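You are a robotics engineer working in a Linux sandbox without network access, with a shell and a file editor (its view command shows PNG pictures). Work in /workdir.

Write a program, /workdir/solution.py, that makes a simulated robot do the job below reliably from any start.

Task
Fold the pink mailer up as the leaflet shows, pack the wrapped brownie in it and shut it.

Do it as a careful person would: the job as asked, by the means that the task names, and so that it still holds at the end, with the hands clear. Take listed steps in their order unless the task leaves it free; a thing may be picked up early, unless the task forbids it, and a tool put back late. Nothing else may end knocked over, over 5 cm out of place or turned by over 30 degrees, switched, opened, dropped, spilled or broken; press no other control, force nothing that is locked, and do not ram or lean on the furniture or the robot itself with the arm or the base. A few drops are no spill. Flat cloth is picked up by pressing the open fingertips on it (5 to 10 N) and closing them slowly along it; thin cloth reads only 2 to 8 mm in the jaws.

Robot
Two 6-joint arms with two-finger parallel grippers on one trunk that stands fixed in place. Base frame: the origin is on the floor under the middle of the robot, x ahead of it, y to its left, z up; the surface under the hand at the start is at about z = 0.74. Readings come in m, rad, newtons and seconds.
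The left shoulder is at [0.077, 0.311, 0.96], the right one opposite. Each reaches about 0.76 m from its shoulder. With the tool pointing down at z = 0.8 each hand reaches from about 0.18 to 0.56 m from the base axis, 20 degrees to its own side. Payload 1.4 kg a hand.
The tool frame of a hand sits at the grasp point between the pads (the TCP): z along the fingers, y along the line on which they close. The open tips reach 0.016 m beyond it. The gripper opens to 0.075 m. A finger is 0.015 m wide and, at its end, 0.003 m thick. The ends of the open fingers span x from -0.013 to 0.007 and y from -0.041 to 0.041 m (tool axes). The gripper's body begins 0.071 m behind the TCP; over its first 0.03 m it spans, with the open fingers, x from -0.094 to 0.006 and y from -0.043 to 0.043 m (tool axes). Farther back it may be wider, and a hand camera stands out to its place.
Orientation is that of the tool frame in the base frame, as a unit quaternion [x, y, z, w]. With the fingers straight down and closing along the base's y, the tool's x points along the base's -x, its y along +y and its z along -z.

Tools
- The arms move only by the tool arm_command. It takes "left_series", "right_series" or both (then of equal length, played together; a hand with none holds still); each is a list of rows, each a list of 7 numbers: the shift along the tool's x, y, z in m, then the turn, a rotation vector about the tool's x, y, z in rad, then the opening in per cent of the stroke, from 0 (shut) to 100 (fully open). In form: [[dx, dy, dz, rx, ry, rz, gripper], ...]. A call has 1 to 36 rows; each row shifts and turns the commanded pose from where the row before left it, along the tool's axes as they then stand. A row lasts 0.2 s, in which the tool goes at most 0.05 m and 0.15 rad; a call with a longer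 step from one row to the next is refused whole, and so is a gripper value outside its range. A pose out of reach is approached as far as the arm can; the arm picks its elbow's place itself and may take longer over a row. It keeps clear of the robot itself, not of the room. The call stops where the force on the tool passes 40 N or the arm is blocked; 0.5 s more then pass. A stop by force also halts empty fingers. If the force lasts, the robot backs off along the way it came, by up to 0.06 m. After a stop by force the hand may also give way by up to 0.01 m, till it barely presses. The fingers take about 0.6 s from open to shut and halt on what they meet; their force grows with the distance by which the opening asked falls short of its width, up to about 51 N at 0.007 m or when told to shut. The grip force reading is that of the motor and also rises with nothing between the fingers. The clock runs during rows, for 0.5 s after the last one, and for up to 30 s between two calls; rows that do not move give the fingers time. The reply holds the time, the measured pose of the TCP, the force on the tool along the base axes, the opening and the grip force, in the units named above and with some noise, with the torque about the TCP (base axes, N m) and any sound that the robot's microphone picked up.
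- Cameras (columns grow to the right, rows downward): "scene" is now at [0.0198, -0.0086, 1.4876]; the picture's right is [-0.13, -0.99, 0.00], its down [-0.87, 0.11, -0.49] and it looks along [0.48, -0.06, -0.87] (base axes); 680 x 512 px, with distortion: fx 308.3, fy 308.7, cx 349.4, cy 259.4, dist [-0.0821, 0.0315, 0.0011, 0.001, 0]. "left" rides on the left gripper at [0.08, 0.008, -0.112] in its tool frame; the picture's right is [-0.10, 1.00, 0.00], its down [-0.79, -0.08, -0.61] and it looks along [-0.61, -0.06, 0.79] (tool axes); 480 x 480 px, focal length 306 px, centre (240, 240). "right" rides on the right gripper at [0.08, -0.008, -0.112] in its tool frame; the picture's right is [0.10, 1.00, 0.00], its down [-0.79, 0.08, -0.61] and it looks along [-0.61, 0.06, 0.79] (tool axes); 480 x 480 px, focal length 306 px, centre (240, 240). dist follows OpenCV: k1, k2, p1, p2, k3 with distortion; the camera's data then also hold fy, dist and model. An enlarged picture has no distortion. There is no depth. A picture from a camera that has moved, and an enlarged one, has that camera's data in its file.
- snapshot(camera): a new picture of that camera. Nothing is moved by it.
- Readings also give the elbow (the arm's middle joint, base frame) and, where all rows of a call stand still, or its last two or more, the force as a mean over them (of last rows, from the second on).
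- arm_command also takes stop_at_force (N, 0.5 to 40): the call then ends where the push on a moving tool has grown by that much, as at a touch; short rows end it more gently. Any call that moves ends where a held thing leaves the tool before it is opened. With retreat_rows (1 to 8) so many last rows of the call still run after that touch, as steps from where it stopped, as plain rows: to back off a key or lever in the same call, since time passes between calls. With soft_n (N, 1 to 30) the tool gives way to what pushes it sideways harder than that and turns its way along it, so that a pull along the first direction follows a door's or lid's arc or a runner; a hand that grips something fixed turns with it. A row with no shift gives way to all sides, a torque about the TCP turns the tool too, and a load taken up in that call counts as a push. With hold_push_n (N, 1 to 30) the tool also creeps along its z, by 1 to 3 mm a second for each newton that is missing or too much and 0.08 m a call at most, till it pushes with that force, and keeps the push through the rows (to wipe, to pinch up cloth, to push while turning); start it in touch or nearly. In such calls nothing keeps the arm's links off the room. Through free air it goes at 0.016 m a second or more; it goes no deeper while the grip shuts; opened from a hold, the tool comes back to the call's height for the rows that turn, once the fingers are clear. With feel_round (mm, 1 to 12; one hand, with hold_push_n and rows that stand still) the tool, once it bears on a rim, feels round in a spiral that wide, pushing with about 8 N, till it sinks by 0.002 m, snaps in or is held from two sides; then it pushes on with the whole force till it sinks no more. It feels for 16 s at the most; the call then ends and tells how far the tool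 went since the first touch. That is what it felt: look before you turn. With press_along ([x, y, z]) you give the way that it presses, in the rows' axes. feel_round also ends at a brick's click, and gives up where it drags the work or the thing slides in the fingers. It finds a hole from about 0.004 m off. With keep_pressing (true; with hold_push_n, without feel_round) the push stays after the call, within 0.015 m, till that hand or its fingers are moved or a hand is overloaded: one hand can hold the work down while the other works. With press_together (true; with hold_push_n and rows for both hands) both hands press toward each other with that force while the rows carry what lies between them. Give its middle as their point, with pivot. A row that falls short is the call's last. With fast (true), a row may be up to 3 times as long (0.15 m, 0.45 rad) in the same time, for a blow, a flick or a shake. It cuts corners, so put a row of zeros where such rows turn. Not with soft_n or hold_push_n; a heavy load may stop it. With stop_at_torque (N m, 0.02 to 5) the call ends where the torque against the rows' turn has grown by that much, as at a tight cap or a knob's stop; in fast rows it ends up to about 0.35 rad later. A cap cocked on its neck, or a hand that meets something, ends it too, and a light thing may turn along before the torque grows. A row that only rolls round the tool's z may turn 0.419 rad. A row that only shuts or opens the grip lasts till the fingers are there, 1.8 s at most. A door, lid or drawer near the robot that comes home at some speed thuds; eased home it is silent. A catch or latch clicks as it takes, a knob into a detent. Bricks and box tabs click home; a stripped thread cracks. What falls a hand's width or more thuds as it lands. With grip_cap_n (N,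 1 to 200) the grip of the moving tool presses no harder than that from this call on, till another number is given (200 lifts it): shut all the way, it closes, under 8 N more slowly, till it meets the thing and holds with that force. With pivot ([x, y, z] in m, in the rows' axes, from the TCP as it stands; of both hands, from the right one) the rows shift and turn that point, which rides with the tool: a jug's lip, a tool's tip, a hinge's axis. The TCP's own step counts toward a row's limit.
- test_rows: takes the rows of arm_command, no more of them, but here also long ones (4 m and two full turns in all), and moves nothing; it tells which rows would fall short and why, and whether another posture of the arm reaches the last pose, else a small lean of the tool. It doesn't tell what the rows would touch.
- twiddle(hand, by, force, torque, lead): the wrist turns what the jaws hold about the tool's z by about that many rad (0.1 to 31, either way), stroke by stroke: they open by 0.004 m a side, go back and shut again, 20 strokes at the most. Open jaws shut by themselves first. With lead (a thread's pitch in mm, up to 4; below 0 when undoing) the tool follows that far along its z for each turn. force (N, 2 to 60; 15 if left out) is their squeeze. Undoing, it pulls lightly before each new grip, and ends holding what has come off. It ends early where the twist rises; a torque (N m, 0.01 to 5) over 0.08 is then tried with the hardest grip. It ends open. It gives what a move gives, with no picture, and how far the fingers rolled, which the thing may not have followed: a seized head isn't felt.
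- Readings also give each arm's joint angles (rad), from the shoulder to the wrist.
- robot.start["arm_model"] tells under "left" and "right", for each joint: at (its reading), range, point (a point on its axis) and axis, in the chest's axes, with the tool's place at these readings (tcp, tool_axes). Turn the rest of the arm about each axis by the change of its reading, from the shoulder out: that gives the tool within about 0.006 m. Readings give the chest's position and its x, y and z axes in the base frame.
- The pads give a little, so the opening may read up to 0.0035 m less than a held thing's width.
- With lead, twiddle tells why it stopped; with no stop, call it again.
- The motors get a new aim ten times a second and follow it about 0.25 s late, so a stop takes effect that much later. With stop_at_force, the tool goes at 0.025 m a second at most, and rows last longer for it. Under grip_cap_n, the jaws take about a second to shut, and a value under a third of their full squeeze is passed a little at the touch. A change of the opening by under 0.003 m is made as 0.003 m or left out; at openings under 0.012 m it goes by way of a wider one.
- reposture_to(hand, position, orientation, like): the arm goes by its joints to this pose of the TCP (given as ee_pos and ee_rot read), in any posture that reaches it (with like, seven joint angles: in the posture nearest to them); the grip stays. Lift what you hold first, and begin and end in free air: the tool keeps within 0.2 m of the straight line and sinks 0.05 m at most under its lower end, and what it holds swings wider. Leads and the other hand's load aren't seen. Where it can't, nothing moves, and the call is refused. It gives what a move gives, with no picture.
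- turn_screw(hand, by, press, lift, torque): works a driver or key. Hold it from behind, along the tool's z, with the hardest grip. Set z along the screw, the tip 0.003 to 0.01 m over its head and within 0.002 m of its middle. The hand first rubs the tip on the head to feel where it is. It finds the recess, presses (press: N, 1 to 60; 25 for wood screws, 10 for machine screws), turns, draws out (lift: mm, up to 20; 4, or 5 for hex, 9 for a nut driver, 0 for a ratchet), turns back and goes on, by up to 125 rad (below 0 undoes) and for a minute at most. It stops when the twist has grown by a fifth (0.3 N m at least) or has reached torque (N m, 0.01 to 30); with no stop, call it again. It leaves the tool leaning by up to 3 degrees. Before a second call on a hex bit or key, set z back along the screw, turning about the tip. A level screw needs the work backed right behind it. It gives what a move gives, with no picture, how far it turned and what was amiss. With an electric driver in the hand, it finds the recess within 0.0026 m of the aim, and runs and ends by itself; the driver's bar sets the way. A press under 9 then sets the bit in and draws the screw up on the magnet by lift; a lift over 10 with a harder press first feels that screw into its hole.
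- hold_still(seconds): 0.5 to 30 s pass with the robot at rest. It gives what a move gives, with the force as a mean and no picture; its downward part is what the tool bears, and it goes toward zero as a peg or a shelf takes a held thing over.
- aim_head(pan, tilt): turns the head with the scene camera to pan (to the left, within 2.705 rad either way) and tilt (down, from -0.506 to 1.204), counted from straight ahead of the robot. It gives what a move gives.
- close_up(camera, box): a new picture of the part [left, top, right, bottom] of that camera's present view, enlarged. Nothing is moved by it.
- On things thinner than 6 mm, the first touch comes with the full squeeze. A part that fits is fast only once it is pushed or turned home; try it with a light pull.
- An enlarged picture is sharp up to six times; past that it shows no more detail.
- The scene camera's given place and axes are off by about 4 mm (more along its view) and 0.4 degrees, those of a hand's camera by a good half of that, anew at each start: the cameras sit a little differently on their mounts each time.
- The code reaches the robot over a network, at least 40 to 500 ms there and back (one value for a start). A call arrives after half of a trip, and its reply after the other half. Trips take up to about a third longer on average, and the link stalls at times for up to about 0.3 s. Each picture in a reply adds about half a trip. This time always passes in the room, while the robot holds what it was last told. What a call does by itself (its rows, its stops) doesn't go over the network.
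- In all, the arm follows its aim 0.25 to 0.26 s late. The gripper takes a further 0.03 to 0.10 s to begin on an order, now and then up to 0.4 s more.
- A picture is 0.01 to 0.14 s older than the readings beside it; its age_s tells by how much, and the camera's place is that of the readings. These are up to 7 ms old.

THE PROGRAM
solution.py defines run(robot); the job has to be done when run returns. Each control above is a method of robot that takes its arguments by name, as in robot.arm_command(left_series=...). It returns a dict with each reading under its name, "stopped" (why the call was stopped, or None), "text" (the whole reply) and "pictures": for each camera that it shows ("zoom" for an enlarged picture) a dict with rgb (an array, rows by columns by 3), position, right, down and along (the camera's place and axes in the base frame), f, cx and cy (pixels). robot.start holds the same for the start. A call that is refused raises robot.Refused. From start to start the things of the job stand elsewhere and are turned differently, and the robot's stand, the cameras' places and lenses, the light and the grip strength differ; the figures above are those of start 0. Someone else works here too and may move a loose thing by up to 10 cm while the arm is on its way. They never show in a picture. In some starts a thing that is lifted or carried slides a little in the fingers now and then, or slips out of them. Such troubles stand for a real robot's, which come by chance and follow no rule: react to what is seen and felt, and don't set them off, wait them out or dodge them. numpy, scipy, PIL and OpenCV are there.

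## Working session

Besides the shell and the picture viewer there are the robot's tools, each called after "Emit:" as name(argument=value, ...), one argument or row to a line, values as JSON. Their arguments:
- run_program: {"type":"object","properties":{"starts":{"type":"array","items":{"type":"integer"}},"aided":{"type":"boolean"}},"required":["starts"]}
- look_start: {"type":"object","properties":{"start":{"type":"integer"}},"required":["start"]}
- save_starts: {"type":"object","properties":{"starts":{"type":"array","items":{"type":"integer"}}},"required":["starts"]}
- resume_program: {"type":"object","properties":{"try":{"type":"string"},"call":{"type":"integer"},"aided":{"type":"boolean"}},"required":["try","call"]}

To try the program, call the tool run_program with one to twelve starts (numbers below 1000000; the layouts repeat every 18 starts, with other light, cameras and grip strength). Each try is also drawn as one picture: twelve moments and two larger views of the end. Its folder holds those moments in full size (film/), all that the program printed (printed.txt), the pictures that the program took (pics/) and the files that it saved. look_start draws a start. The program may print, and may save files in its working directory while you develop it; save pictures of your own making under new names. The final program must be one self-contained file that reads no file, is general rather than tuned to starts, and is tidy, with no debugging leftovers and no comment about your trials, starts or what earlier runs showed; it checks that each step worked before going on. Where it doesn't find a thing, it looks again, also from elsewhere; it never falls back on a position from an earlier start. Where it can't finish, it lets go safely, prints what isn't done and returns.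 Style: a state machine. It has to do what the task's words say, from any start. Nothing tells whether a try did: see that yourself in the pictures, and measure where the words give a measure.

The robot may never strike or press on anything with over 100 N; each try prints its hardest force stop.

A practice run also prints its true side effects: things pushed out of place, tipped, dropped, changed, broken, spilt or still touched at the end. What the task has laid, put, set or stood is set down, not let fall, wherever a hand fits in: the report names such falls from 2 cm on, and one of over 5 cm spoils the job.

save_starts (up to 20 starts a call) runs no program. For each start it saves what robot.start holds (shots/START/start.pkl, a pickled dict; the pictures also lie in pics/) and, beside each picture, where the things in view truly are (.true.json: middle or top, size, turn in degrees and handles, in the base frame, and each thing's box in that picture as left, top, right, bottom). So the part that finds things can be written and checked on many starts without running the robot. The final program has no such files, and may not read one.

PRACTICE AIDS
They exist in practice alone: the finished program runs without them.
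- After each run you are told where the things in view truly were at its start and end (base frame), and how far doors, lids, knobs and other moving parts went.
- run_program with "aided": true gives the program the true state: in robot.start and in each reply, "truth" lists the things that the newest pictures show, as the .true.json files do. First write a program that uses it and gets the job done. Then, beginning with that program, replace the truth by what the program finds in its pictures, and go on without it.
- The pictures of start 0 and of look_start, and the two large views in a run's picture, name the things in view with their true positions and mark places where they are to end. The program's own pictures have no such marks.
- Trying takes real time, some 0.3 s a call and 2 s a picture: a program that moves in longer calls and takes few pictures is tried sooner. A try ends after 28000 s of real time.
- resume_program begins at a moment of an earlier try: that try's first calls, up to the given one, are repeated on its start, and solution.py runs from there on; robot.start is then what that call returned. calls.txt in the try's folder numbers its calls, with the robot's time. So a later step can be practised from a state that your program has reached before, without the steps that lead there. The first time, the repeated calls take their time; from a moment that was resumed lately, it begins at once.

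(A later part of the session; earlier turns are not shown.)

View /workdir/runs/104_start103/film.png

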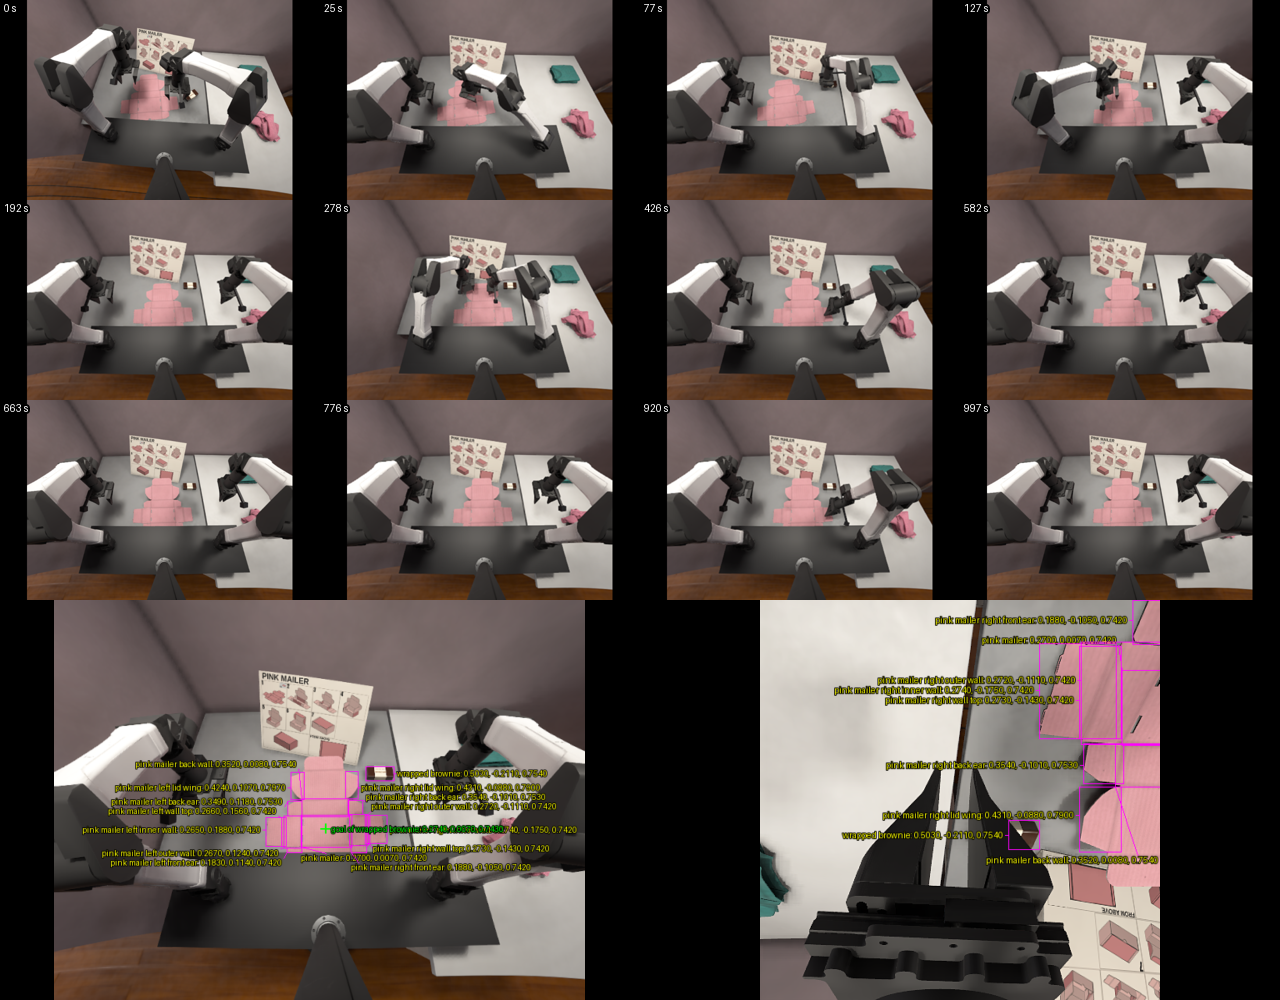

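```bash
cd /workdir && ls runs/104_start103 && wc -l runs/104_start103/calls.txt && sed -n 60,190p runs/104_start103/calls.txt | cut -c1-200
```

```text
calls.txt
film
film.png
pics
printed.txt
solution.py
405 runs/104_start103/calls.txt
60 161.0 s snapshot
61 166.9 s arm_command
62 167.4 s snapshot
63 174.9 s arm_command
64 175.3 s snapshot
65 181.7 s arm_command
66 182.2 s snapshot
67 192.0 s arm_command
68 196.2 s arm_command
69 196.7 s snapshot
70 201.4 s arm_command
71 202.0 s snapshot
72 207.6 s arm_command
73 208.1 s snapshot
74 214.9 s arm_command
75 215.4 s snapshot
76 222.9 s arm_command
77 223.3 s snapshot
78 229.0 s arm_command
79 229.4 s snapshot
80 234.7 s arm_command
81 235.2 s snapshot
82 242.1 s arm_command
83 242.7 s snapshot
84 249.7 s arm_command
85 250.3 s snapshot
86 262.7 s arm_command
87 263.2 s close_up
88 267.8 s arm_command
89 270.2 s arm_command
90 272.9 s arm_command
91 273.3 s close_up
92 278.5 s arm_command
93 280.7 s arm_command
94 282.3 s arm_command
95 283.9 s arm_command
96 285.4 s arm_command
97 288.8 s arm_command
98 291.5 s arm_command
99 295.2 s arm_command
100 295.8 s close_up
101 299.5 s arm_command
102 304.5 s arm_command
103 306.8 s arm_command
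104 309.4 s arm_command
105 309.8 s close_up
106 314.3 s arm_command
107 316.6 s arm_command
108 318.3 s arm_command
109 319.9 s arm_command
110 321.5 s arm_command
111 326.3 s arm_command
112 335.0 s arm_command
113 336.5 s arm_command
114 339.7 s arm_command
115 342.0 s arm_command
116 342.5 s close_up
117 349.7 s arm_command
118 351.6 s arm_command
119 353.2 s arm_command
120 354.8 s arm_command
121 357.1 s arm_command
122 361.3 s arm_command
123 363.1 s arm_command
124 364.9 s arm_command
125 367.0 s arm_command
126 370.7 s arm_command
127 371.1 s close_up
128 374.7 s close_up
129 378.6 s close_up
130 381.5 s snapshot
131 382.3 s close_up
132 384.9 s reposture_to
133 389.9 s arm_command
134 391.5 s arm_command
135 393.1 s arm_command
136 394.5 s arm_command
137 395.0 s snapshot
138 397.7 s arm_command
139 401.8 s arm_command
140 403.9 s arm_command
141 405.7 s arm_command
142 407.9 s arm_command
143 410.3 s arm_command
144 412.6 s arm_command
145 414.3 s arm_command
146 419.7 s arm_command
147 420.2 s close_up
148 421.8 s close_up
149 425.7 s arm_command
150 427.7 s arm_command
151 429.1 s arm_command
152 430.6 s arm_command
153 432.8 s arm_command
154 434.9 s arm_command
155 437.0 s arm_command
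156 439.1 s arm_command
157 439.5 s close_up
158 443.3 s close_up
159 447.2 s close_up
160 450.1 s snapshot
161 450.9 s close_up
162 453.4 s reposture_to
163 458.5 s arm_command
164 460.1 s arm_command
165 461.5 s arm_command
166 462.0 s snapshot
167 465.0 s arm_command
168 468.8 s arm_command
169 470.9 s arm_command
170 472.9 s arm_command
171 474.5 s arm_command
172 476.1 s arm_command
173 477.8 s arm_command
174 479.7 s arm_command
175 482.0 s arm_command
176 484.3 s arm_command
177 486.0 s arm_command
178 491.4 s arm_command
179 491.9 s close_up
180 493.6 s close_up
181 497.6 s arm_command
182 499.6 s arm_command
183 501.0 s arm_command
184 502.5 s arm_command
185 504.8 s arm_command
186 507.0 s arm_command
187 510.1 s arm_command
188 510.6 s close_up
189 514.7 s close_up
190 519.1 s close_up
```

```bash
cd /workdir && cat src/f_states.py
```

```text
# --------------------------------------------------------------- the states

class Job(Bench):
    """The state machine. Each state does one step, checks it, and returns the next state."""

    def __init__(self, robot):
        super().__init__(robot)
        self.state, self.failed, self.setbacks = self.find_things, None, 0
        self.spot = None                              # where the brownie waits
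        self.creased = self.packed = False

    def run(self):
        while self.state:
            self.advance()

    def advance(self):
        try:
            self.state = self.state()
        except Exception as trouble:                  # whatever went wrong, the hands have to let go safely
            print(f"{self.state.__name__}: {trouble}")
            self.failed, self.setbacks = self.state.__name__, self.setbacks + 1
            self.state = self.recover if self.setbacks < SETBACKS else self.give_up if self.setbacks < SETBACKS + 2 else None

    def find_things(self):
        """Find the flat blank and the brownie, and see what else stands on the table."""
        self.park(*self.hands.both)
        self.look_for("mailer", self.eyes.find_mailer)
        self.eyes.measure()
        self.eyes.true_up()
        self.look_for("brownie", self.eyes.find_brownie)
        self.eyes.map_table()
        return self.clear_brownie

    def brownie_spot(self):
        """A place for the brownie that is clear of the blank's way and of the hands' work: its own, if that will do."""
        goal = self.short_of_leaflet(FLAT_PLACE) if self.mailer["back"] < 30 else WORK_PLACE
        way = [shape for x in np.linspace(self.mailer.x, goal, 9) for shape in outlines(on_table(x), self.mailer.angles)]
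        room = self.eyes.table.room(way)
        spots = [np.array([x, y, SQUARE]) for x in np.arange(0.5, 0.551, 0.01) for y in np.arange(-0.36, -0.179, 0.01)]

        def cost(x):
            corners = block(on_table(x), 0.1, 0.06, 0)
            return 5 * max(0, 0.03 - room(corners)) + np.linalg.norm(x[:2] - (0.52, -0.225))

        corners = block(on_table(self.eyes.brownie), *BROWNIE)
        if corners[:, 0].min() > 0.468 and corners[:, 1].max() < -0.135 and self.eyes.brownie[1] < -0.215 and room(corners) > 0.008:
            return self.eyes.brownie
        return min(spots, key=cost)

    def clear_brownie(self):
        """Move the brownie out of the way, if it is in it."""
        self.look_for("brownie", self.eyes.find_brownie)
        self.spot = self.brownie_spot()
        if self.spot is self.eyes.brownie:
            return self.square_up
        if not self.right.known:
            require(self.calibrate([self.right], VIEWS[:5]), "the right hand's camera did not agree with the scene")
            return self.clear_brownie
        self.take_brownie((0, 12, -15, -28))
        self.set_brownie(self.spot, 0.012)
        self.park(self.right)
        require(self.eyes.brownie_near(self.spot), "the brownie is not where it was put")
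        self.eyes.measure()
        return self.square_up

    def square_up(self):
        """Slide the blank square in front of the robot, and calibrate both arms on it."""
        if self.mailer["back"] > 22:
            return self.bend_front if self.creased else self.raise_back
        self.drag_to(self.short_of_leaflet(FLAT_PLACE))
        if min(self.left.known, self.right.known) < 6:
            self.park(*self.hands.both)
            self.eyes.measure()
            require(self.calibrate(self.hands.both, VIEWS), "the hands' cameras did not agree with the scene")
        return self.lift_wing

    def lift_wing(self):
        """Bend the left wing up, to get a finger under the lid."""
        if self.mailer["left wing"] > 9:
            return self.lift_lid
        self.hold_down(self.right, (50, 172), (12, 14, 0), 22)
        self.scoop(self.left, "wing", (126, 174), 3.8)
        self.leave(self.right, (20, -20, 40))
        return self.lift_lid

    def lift_lid(self):
        """Slide an open finger under the wing and the lid, and bend the back wall so that it stays off the table."""
        arm, holder, lean = self.left, self.right, (70, 0, 0)

        def step(angle, force):
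            angles = {"back": angle}
            point = on("lid", (60, ramp(angle, [0, 70], [175, 150]), -2), angles)
            return Step(self.at(arm, np.maximum(point, (-999, -999, 3)), lean, OPEN), 10, OPEN,
                        self.along(arm, turned("lid", (0, 0, force), angles)))

        self.hold_down(holder, (45, -20), (35, ramp(self.mailer.x[0], [0.29, 0.34], [10, 25]), 90), 22, 45)
        self.go(arm, Step(self.at(arm, (150, 175, 30), lean, OPEN), grip=OPEN))
        self.place(arm, Step(self.at(arm, (136, 175, 3.5), lean, OPEN), 10))
        self.go(arm, Step(self.at(arm, (100, 175, 3), lean, OPEN), 6, push=self.along(arm, -X)),
                Step(step(0, 0).pose, 4, push=self.along(arm, -2.5 * X)))
        self.go(arm, *[step(angle, 2.5) for angle in np.linspace(0, 72, 13)[1:]],
                *[step(angle, max(0, angle - 35) / 25) for angle in np.linspace(72, 18, 7)[1:]])
        self.leave(arm, (100, -20, 5))
        self.leave(holder, (0, 0, 30))
        self.eyes.measure({"back": 33})
        require(self.mailer["back"] > 22, "the lid did not come up")
        return self.raise_back

    def raise_back(self):
        """Swing the back wall so far over, and press it so, that it springs back only to upright."""
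        arm, holder = self.left, self.right
        off_trunk = np.array([ramp(self.mailer.x[0], [0.275, 0.32], marks) for marks in ((-22, -5), (14, 0))])

        def step(angle, share=1.0):
            angles = {"back": angle, "lid": share * ramp(angle, [100, 125], [5, 0])}
            point = on("lid", (ramp(angle, [30, 120], [62, 50]), ramp(angle, [0, 90, 130], [168, 150, 106]), -4), angles)
            lean = ramp(angle, [0, 15, 50, 110], [57, 68, 72, 50]), *ramp(angle, [90, 130], [0, 1]) * off_trunk
            downward = ramp(angle, [50, 90, 120, 140, 155], [0, 0.5, 0.5, 0.28, 0.18])     # this keeps the blank from sliding
            push = turned("lid", (0, -downward, 1), angles) * share * ramp(angle, [100, 130, 140, 155], [1.3, 3.1, 3.8, 28])
            return Step(self.at(arm, point, lean), 12, 0, self.along(arm, push))

        self.hold_down(holder, (128, -15), (48, 0, 0), 19, 33)
        now = self.mailer["back"]
        entry = step(max(now - 14, 12), 0)
        self.go(arm, Step(self.beside(arm, entry.pose, (100, -25, 0)), 25, 0))
        self.glide(arm, entry)
        self.go(arm, *[step(angle, ramp(angle - now, [0, 30], [0, 1])) for angle in np.linspace(now - 7, 140, 22)[1:]])
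        self.go(arm, *map(step, (143, 143, 146, 146, 149, 149, 152, 152)), *[step(155)] * 20)
        self.go(arm, step(155, 0.4), *[step(angle, ramp(angle, [85, 125], [0, 1])) for angle in np.linspace(140, 66, 13)])
        self.leave(arm, (110, 0, 0))
        self.leave(holder, (30, 0, 50))
        self.go(arm, Step(self.at(arm, (200, 0, 100), (45, 0, 0)), 30))
        self.eyes.measure({"back": 90, "left back ear": -22, "right back ear": -22})
        require(self.mailer["back"] > UPRIGHT - 1.5, "the back wall does not stay up")
        self.creased = True
        return self.bend_front

    def bend_front(self):
        """Get a finger under the front wall by way of its ear, and bend the wall so that it stays off the table."""
        arm, holder, lean = self.right, self.left, (65, 0, 0)
        self.drag_to(WORK_PLACE)
        self.go(holder, *[Step(self.at(holder, point, (45, 0, 90)), 25, 0) for point in ((175, -45, 80), (40, -45, 60))])
        self.hold_down(holder, (30, -18), (45, 0, 90), 22, 30)
        if self.mailer["front"] > 18:
            return self.raise_front

        def step(angle, share=1.0):
            point = np.maximum(on("front", (70, -106, -2), {"front": angle}), (-999, -999, 3))
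            push = turned("front", (0, 0, share * ramp(angle, [0, 10], [0, 6.5])), {"front": angle})
            lean = ramp(angle, [0, 15, 60], [65, 68, 62]), 0, ramp(angle, [15, 60], [0, -20])
            return Step(self.at(arm, point, lean, OPEN), 8, OPEN, self.along(arm, push))

        self.scoop(arm, "front ear", (137.4, -80), 1.1)
        self.go(arm, Step(self.at(arm, (158, -95, 30), lean, OPEN), grip=OPEN))
        self.place(arm, Step(self.at(arm, (146, -95, 4), lean, OPEN), 10))
        self.go(arm, Step(self.at(arm, (92, -106, 3), lean, OPEN), 6, push=self.along(arm, -X)))
        self.go(arm, Step(self.at(arm, (72, -106, 3), lean, OPEN), 4, push=self.along(arm, -4 * X)))
        self.go(arm, *map(step, np.linspace(0, 30, 7)[1:]))
        self.hands.move({arm: [step(angle) for angle in np.linspace(30, 62, 6)[1:]],
                         holder: [Step(push=self.along(holder, (0, -3, -22)), rows=4)]})
        self.go(arm, *[step(angle, max(0, angle - 30) / 32) for angle in np.linspace(62, 20, 5)[1:]])
        self.leave(arm, (90, 0, 25))
        self.eyes.measure({"front": 27, "right front ear": 17})
        require(self.mailer["front"] > 18, "the front wall does not stay off the table")
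        if apply(inv(self.mailer.frame), holder.tip[:3, 3])[1] < -0.033:      # it has slid into the wall's way
            self.go(holder, Step(holder.tip, rows=3), Step(shifted(holder.tip, 0.015 * Z), 8))
            self.hold_down(holder, (30, -18), (45, 0, 90), 22, 22)
        return self.raise_front

    def raise_front(self):
        """Close the right hand on the front wall, so that it holds it upright."""
        arm = self.right

        def step(angle):
            u, v, w = on("front", (44, -114.5, 0), {"front": angle})
            gap = np.clip(-v - 45, 0, OPEN) if angle < 90 else 7
            return Step(self.at(arm, (u, v - 2 * (angle == 90), max(w - 26, 7)), ON_WALL, -gap), 8, gap,
                        self.along(arm, Y * ramp(angle, [15, 30, 70, 90], [0, 4, 3, 0])))

        first = np.clip(self.mailer["front"] - 15, 15, 45)
        entry = self.beside(arm, step(first).pose, (0, -7, 0))
        self.hands.move({arm: [Step(self.beside(arm, entry, (60, 0, 70)), 25, OPEN)],
                         self.left: [Step(push=self.along(self.left, (0, -3, -18)), rows=2)]})
        self.glide(arm, Step(entry, 8, step(first).grip))
        self.go(arm, *map(step, np.linspace(first, 60, 7)))
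        self.go(arm, *map(step, (70, 80, 90)), Step(rows=2))
        self.hands.grip(arm, 0)
        self.go(arm, Step(push=-6 * Z, rows=2))
        require(1.2 < arm.gap < 5, "the front wall is not between the fingers")
        self.leave(self.left, (70, -12, 70))
        self.go(self.left, Step(self.at(self.left, (190, -30, 80), (50, 0, 30)), 25))
        self.eyes.measure({"back": self.mailer["back"], "front": 89})
        require(self.mailer["front"] > 78, "the front wall is not upright")
        self.slide_back(arm)
        return self.fold_left_ears

    def fold_left_ears(self):
        """Fold them in, and take the front wall over from the right hand."""
        self.fold_ears(self.left)
        self.pinch(self.left, (40, -56.5, 32), ON_WALL, 36)
        self.go(self.left, Step(push=-6 * Z, rows=2))
        self.let_go(self.right, 30)
        self.go(self.right, Step(self.at(self.right, (190, -40, 100), (50, 0, 30)), 25))
        self.eyes.measure({"back": self.mailer["back"], "front": 89})
        require(self.mailer["front"] > 78, "the front wall is not upright")
        return self.fold_right_ears

    def fold_right_ears(self):
        self.fold_ears(self.right)
        return self.set_back

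    def set_back(self):
        """Stand the back wall so that its ears pass under the side wall's top, and the side wall passes the wing."""
        arm, aim = self.right, UPRIGHT

        def about_lid(angle):
            return self.at(arm, on("lid", (66, 150, 1.5), {"back": angle}), (65, 1, min(angle, 90)))

        if abs(self.mailer["back"] - UPRIGHT) > 2:
            entry = about_lid(self.mailer["back"] - 2)
            self.go(arm, Step(self.beside(arm, backed(entry, 100), (0, -4, 0)), 25, 60))
            self.glide(arm, Step(entry, 15))
            for _ in range(4):
                self.place(arm, Step(about_lid(aim), 8))
                self.hands.grip(arm, 0, GENTLE)
                self.hands.grip(arm, 30)
                self.eyes.measure({"back": UPRIGHT})
                aim += np.clip(UPRIGHT - self.mailer["back"], -6, 6)
                if abs(self.mailer["back"] - UPRIGHT) < 2:
                    break
            self.go(arm, Step(self.beside(arm, backed(arm.goal, 90), (0, 0, 0))))
        self.go(arm, Step(self.at(arm, (200, -10, 110), (40, 20, 20)), 25))
        self.eyes.measure({name: self.mailer[name] for name in ("back", "front", "right wing")})
        require(self.walls_up, "the walls do not stand upright")
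        return self.fold_right_side

    def fold_right_side(self):
        """Roll the side wall, lock it, and take the box over by it."""
        arm = self.right
        self.roll_side(arm, self.left)
        self.lock_side(arm)
        self.go(arm, Step(self.at(arm, (85, 5, 22), (0, 38, 0)), 6), Step(rows=2))
        self.hands.grip(arm, 0)
        self.go(arm, Step(push=-5 * Z, rows=2))
        self.let_go(self.left, 30)
        return self.flatten_wing

    def flatten_wing(self):
        """Bend the left wing back again, out of the side wall's way."""
        arm = self.left

        def step(angle, force):
            angles = {"back": self.mailer["back"], "right wing": angle}
            return Step(self.at(arm, on("right wing", (113, 176, 9), angles), (ramp(angle, [10, 50], [35, 5]), 35, 0)), 8, 0,
                        self.along(arm, turned("right wing", (0, 0, -force), angles)))

        if self.right.grip or self.right.gap < 5:
            self.pinch(self.right, (85, 5, 22), (0, 38, 0), 30)
            self.go(self.right, Step(push=-5 * Z, rows=2))
        for last in (-26, -34, -42, None):
            self.go(arm, Step(self.at(arm, (190, -20, 110), (35, 35, 0)), 25, 0))
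            self.eyes.measure({name: self.mailer[name] for name in ("back", "left wing", "left front ear", "left back ear")})
            if self.mailer["left wing"] < 2.5:
                return self.fold_left_side
            require(last, "the wing does not bend back")
            first = self.mailer["left wing"] + 22
            clear = self.beside(arm, step(first, 0).pose, (20, -35, 10))
            self.go(arm, Step(clear, 25), step(first, 0))
            self.go(arm, *[step(angle, ramp(first - angle, [20, 35], [0, 1.6])) for angle in np.linspace(first, last, 9)[1:]])
            self.go(arm, Step(self.beside(arm, step(20, 0).pose, (15, -10, 0)), 12))
            self.mailer.angles["left wing"] = 0

    def fold_left_side(self):
        """Roll the other side wall and lock it. Let go, and see that both stay."""
        if self.mailer["left outer"] < 20:
            self.fold_ears(self.left)
        self.roll_side(self.left, self.right)
        self.lock_side(self.left)
        for arm in self.hands.both:
            self.let_go(arm, 24, 80)
            self.go(arm, Step(self.at(arm, (200, -30, 130), (30, 15, 60)), 25))
            self.eyes.measure({arm.name + " outer": 90})
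            require(self.mailer[arm.name + " outer"] > 80, "a side wall has sprung open")
            if arm is self.left:
                self.slide_back(self.right)
        return self.pack

    def brownie_inside(self):
        return (np.abs(apply(inv(self.mailer.frame), np.r_[self.eyes.brownie[:2], TABLE_Z])[:2]) < (0.04, 0.035)).all()

    def pack(self):
        """Set the brownie on the box's floor."""
        arm, lean = self.right, (12, 18, 90)
        if self.strayed(0.02, 8):
            mover = self.left if self.mailer.x[1] > 0 else self.right
            self.pinch(mover, (85, -10, 40), (0, ramp(self.mailer.x[0], [0.3, 0.38], [15, 35]), 0), 34)
            self.slide_back(mover)
            self.let_go(mover, 24, 70)
            self.park(mover)
        self.park(arm)
        self.look_for("brownie", self.eyes.find_brownie)
        if not self.brownie_inside():
            self.take_brownie((12,))
            self.go(arm, Step(shifted(arm.goal, 0.015 * Z), 10), Step(self.at(arm, (215, -10, 35), lean), 15))
            self.eyes.measure()
            require(self.holds_brownie, "the brownie slipped")
            self.go(arm, Step(self.at(arm, (170, -15, 95), lean)), Step(self.at(arm, (4, -8, 92), lean)))
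            require(self.holds_brownie, "the brownie slipped")
            self.place(arm, Step(self.at(arm, (4, 13, 26), lean), 10))
            self.go(arm, Step(self.at(arm, (4, 14, 18), lean), 3), Step(rows=2))
            self.hands.grip(arm, 59, GENTLE)
            self.go(arm, Step(self.at(arm, (4, -8, 92), lean), 15), Step(self.at(arm, (170, -30, 120), (20, 10, 90)), 25))
            self.hands.grip(arm, 59)
            self.eyes.measure()
            require(self.eyes.brownie_near(self.mailer.x) and self.brownie_inside(), "the brownie is not in the box")
        self.packed = True
        return self.fold_wings

    def fold_wings(self):
        """Fold them in, each while the other hand holds the box. The left hand keeps its wing and the lid."""
        left, right = self.hands.both
        by_wall = self.mailer["left wing"] > 20       # a wing that is already bent bars the way to the lid
        self.go(left, Step(self.at(left, (170, 0, 140), (45, 0, 90)), 25, 38))
        if by_wall:
            self.pinch(left, (40, -56.5, 36), ON_WALL, 30)
            self.go(left, Step(push=-6 * Z, rows=2))
        else:
            self.pinch(left, (50, 56.5, 115), ON_LID, 38)
        self.go(right, Step(self.at(right, (170, 0, 140), (45, 0, 90)), 25, 8))
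        self.eyes.measure()
        self.squeeze_wing(right)
        if by_wall:
            self.let_go(left, 30)
            self.go(left, Step(self.at(left, (170, 0, 140), (45, 0, 90)), 25))
        else:
            self.hands.grip(left, 9)
            self.go(left, Step(self.at(left, (140, 57, 135), ON_LID)))
        self.squeeze_wing(left)
        self.release_wing(right)
        self.eyes.measure({"right wing": 103})
        require(self.mailer["right wing"] > 82, "the right wing does not stay in")
        self.slide_back(left)
        return self.shut_lid

    def shut_lid(self):
        """Fold the tuck over, and swing the lid down by it, so that it enters behind the front wall."""
        arm, holder, lean = self.right, self.left, (55, -2, 0)

        def fold_tuck(stages, force):
            return self.bear_on(arm, lambda t, force: self.on_tuck(arm, 0, t, force * min(1, t / 12)), stages, force, 14,
                                lambda t: {holder: [Step(push=self.along(holder, 3 * max(0, np.cos(t * DEG)) * Y), rows=3)]})

        entry = self.on_tuck(arm, 0, -15, 0)
        self.go(arm, Step(self.at(arm, (150, 60, 190), (50, 3, 90)), 25, 30), Step(self.beside(arm, entry.pose, (120, 0, -10))))
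        self.glide(arm, entry)
        force = fold_tuck([(0, 8, 16, 24), (32, 40, 48)], 4)
        self.eyes.measure({"tuck": 48})               # the box gives way to the push
        fold_tuck([(56, 64, 72), (80, 88, 96), (104, 112)], force)
        require(self.lag(arm) < 18, "the tuck did not fold")
        self.release_wing(holder)
        self.mailer.angles["tuck"] = 114
        self.eyes.measure({"left wing": 103})
        require(self.mailer["left wing"] > 80, "the left wing does not stay in")
        self.go(holder, Step(self.at(holder, (150, 85, 100), (55, 0, 45)), grip=0), Step(self.at(holder, (110, 90, 40), lean)),
                Step(self.at(holder, (10, 76, 12), lean)))
        self.place(holder, Step(self.at(holder, (10, 64.5, 6), lean), 6))
        self.go(holder, Step(self.at(holder, (10, 64.5, 2), lean), 3, push=-10 * Z, rows=3))
        self.eyes.measure()
        self.bear_on(arm, lambda lid, force: self.on_tuck(arm, lid, 114, 4.8, force), [(5, 10, 15), (20, 24, 27)], 3, 6, within=5)
        self.hands.grip(arm, 0, 7)
        require(25 < arm.gap < 47 and self.lag(arm) < 14, "the lid and its tuck are not between the fingers")
        held = inv(self.lid_at(27)) @ arm.tip

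        def swing(lid, force):
            return Step(self.lid_at(lid) @ held, 6, push=self.lid_at(lid)[:3, :3] @ (0, -4, force))

        self.go(arm, *[swing(27, 1.5)] * 2)
        force = self.bear_on(arm, swing, [(32, 37, 42, 47, 52), (57, 62), (66, 70)], 1.5, 6, within=4)
        require(self.lag(arm) < 14 and arm.gap > 18, "the tuck did not go in")
        arm.grip = arm.gap
        self.go(arm, self.on_lid(arm, 73, 25, 50, force), self.on_lid(arm, 76, 5, 60, min(force, 4)))
        self.hands.grip(arm, 60)
        self.go(arm, self.on_lid(arm, 90, 5, 60, 6), self.on_lid(arm, 90, 5, 60, 12), Step(push=-12 * Z, rows=3))
        self.leave(arm, (30, 0, 70))
        self.leave(holder, (90, 30, 40))
        return self.check_shut

    def check_shut(self):
        """See that the lid stays shut with the hands clear. This ends the job."""
        self.park(*self.hands.both)
        self.measure_lid()
        require(self.mailer["lid"] > 86, "the lid is not shut")
        print("The brownie is packed and the mailer is shut.")

    def free_hands(self, *arms):
        """Set down what is held, let go, and get clear."""
        for arm in self.hands.both:
            arm.goal, arm.push = arm.tip, np.zeros(3)
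        self.hands.move({arm: [Step(rows=2)] for arm in self.hands.both})
        if self.holds_brownie:
            self.set_brownie(self.spot, max(0.012, self.right.goal[2, 3] - TABLE_Z))
        for arm in sorted(arms, key=lambda arm: arm.grip == 0 and arm.gap > 1.2):      # a hand that holds the box goes last
            if arm.goal[2, 3] < TABLE_Z + 0.25 and abs(arm.goal[1, 3] - self.mailer.x[1]) < 0.27:
                self.let_go(arm, min(arm.gap + 18, OPEN), 80)
            self.park(arm)

    def recover(self):
        """Let go, see how far the job has got, and take it up from there."""
        def sides(arm, **others):
            return [{**side(arm, shape), **others} for shape in (FLAT, RAISED, CURLED, LOCKED)]

        def standing(*names):
            return {name: self.mailer[name] for name in names}

        left, right = self.hands.both
        holds_front = self.failed in ("fold_right_ears", "set_back", "fold_right_side") and 1.2 < left.gap < 5
        if holds_front and self.mailer["right outer"] < 85:
            self.free_hands(right)
            self.go(left, Step(push=-6 * Z, rows=2))
            self.eyes.measure(*sides(right, **standing("front", "back")))
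            self.eyes.measure(standing("right front ear", "right back ear"))
            require(self.mailer["front"] > 80 > self.mailer["right outer"], "the side cannot be rolled again as it is")
            return self.fold_right_ears if self.mailer["right outer"] < 20 else self.set_back
        self.free_hands(left, right)
        if self.eyes.table is None:
            return self.find_things
        if self.packed:
            self.mailer.angles.update({name: min(self.mailer[name], 103) for name in ("left wing", "right wing")})
            self.measure_lid()
            return self.check_shut if self.mailer["lid"] > 86 else self.reopen_lid if self.mailer["lid"] > 8 else self.fold_wings
        if self.mailer["right outer"] > 85:
            self.eyes.measure(*sides(left))
            return self.pack if self.mailer["left outer"] > 80 else self.flatten_wing
        walls = {"front": min(self.mailer["front"], 50), **standing("back", "left wing")}
        self.eyes.measure(*(sides(right, **walls) if self.walls_up else [walls, {**walls, "back": 80}]))
        if self.mailer["right outer"] > 80:
            return self.flatten_wing
        self.eyes.measure(standing(*(name for name in NAMES if "ear" in name)))
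        return self.clear_brownie

    def reopen_lid(self):
        """Hold the box down by a corner, and push the lid back by its tuck, so far that it springs to upright."""
        arm, holder, lean = self.right, self.left, (65, 0, 0)

        def step(lid, force):
            angles = {"back": 90, "lid": lid, "tuck": min(self.mailer["tuck"], AJAR["tuck"])}
            point = on("tuck", (45, 255, 9), angles) - 8 * Z
            return Step(self.at(arm, point, (72, 0, 0)), 10, 0, self.along(arm, turned("lid", (0, 0.3 * force, -force), angles)))

        self.go(holder, Step(self.at(holder, (150, -47, 110), lean), 25, 0))
        self.glide(holder, Step(self.at(holder, (76, -47, 72), lean), 10))
        self.go(holder, Step(self.at(holder, (76, -47, 61), lean), 4), Step(push=-8 * Z, rows=2))
        for last in (-26, -33, -40):
            first = min(self.mailer["lid"] + 8, 62)
            self.go(arm, Step(self.beside(arm, step(first, 0).pose, (90, 0, 20)), 25, 0))
            self.glide(arm, step(first, 0))
            self.go(arm, *[step(lid, ramp(first - lid, [5, 20], [0, 1.2])) for lid in np.linspace(first, last, 12)[1:]])
            self.go(arm, step(last + 14, 0.5), step(14, 0))
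            self.leave(arm, (110, -20, 0))
            self.eyes.measure({"lid": 0, "tuck": self.mailer["tuck"]})
            if self.mailer["lid"] < 6:
                break
        self.leave(holder, (70, 0, 50))
        require(self.mailer["lid"] < 6, "the lid does not stay open")
        return self.fold_wings

    def give_up(self):
        """Tell what is not done, and let go."""
        done = {"fold the mailer up": self.mailer["left outer"] > 80, "pack the brownie": self.packed, "shut the mailer": False}
        print("Not done: " + ", ".join(step for step in done if not done[step]) + ".")
        self.free_hands(*self.hands.both)


def run(robot):
    Job(robot).run()
```

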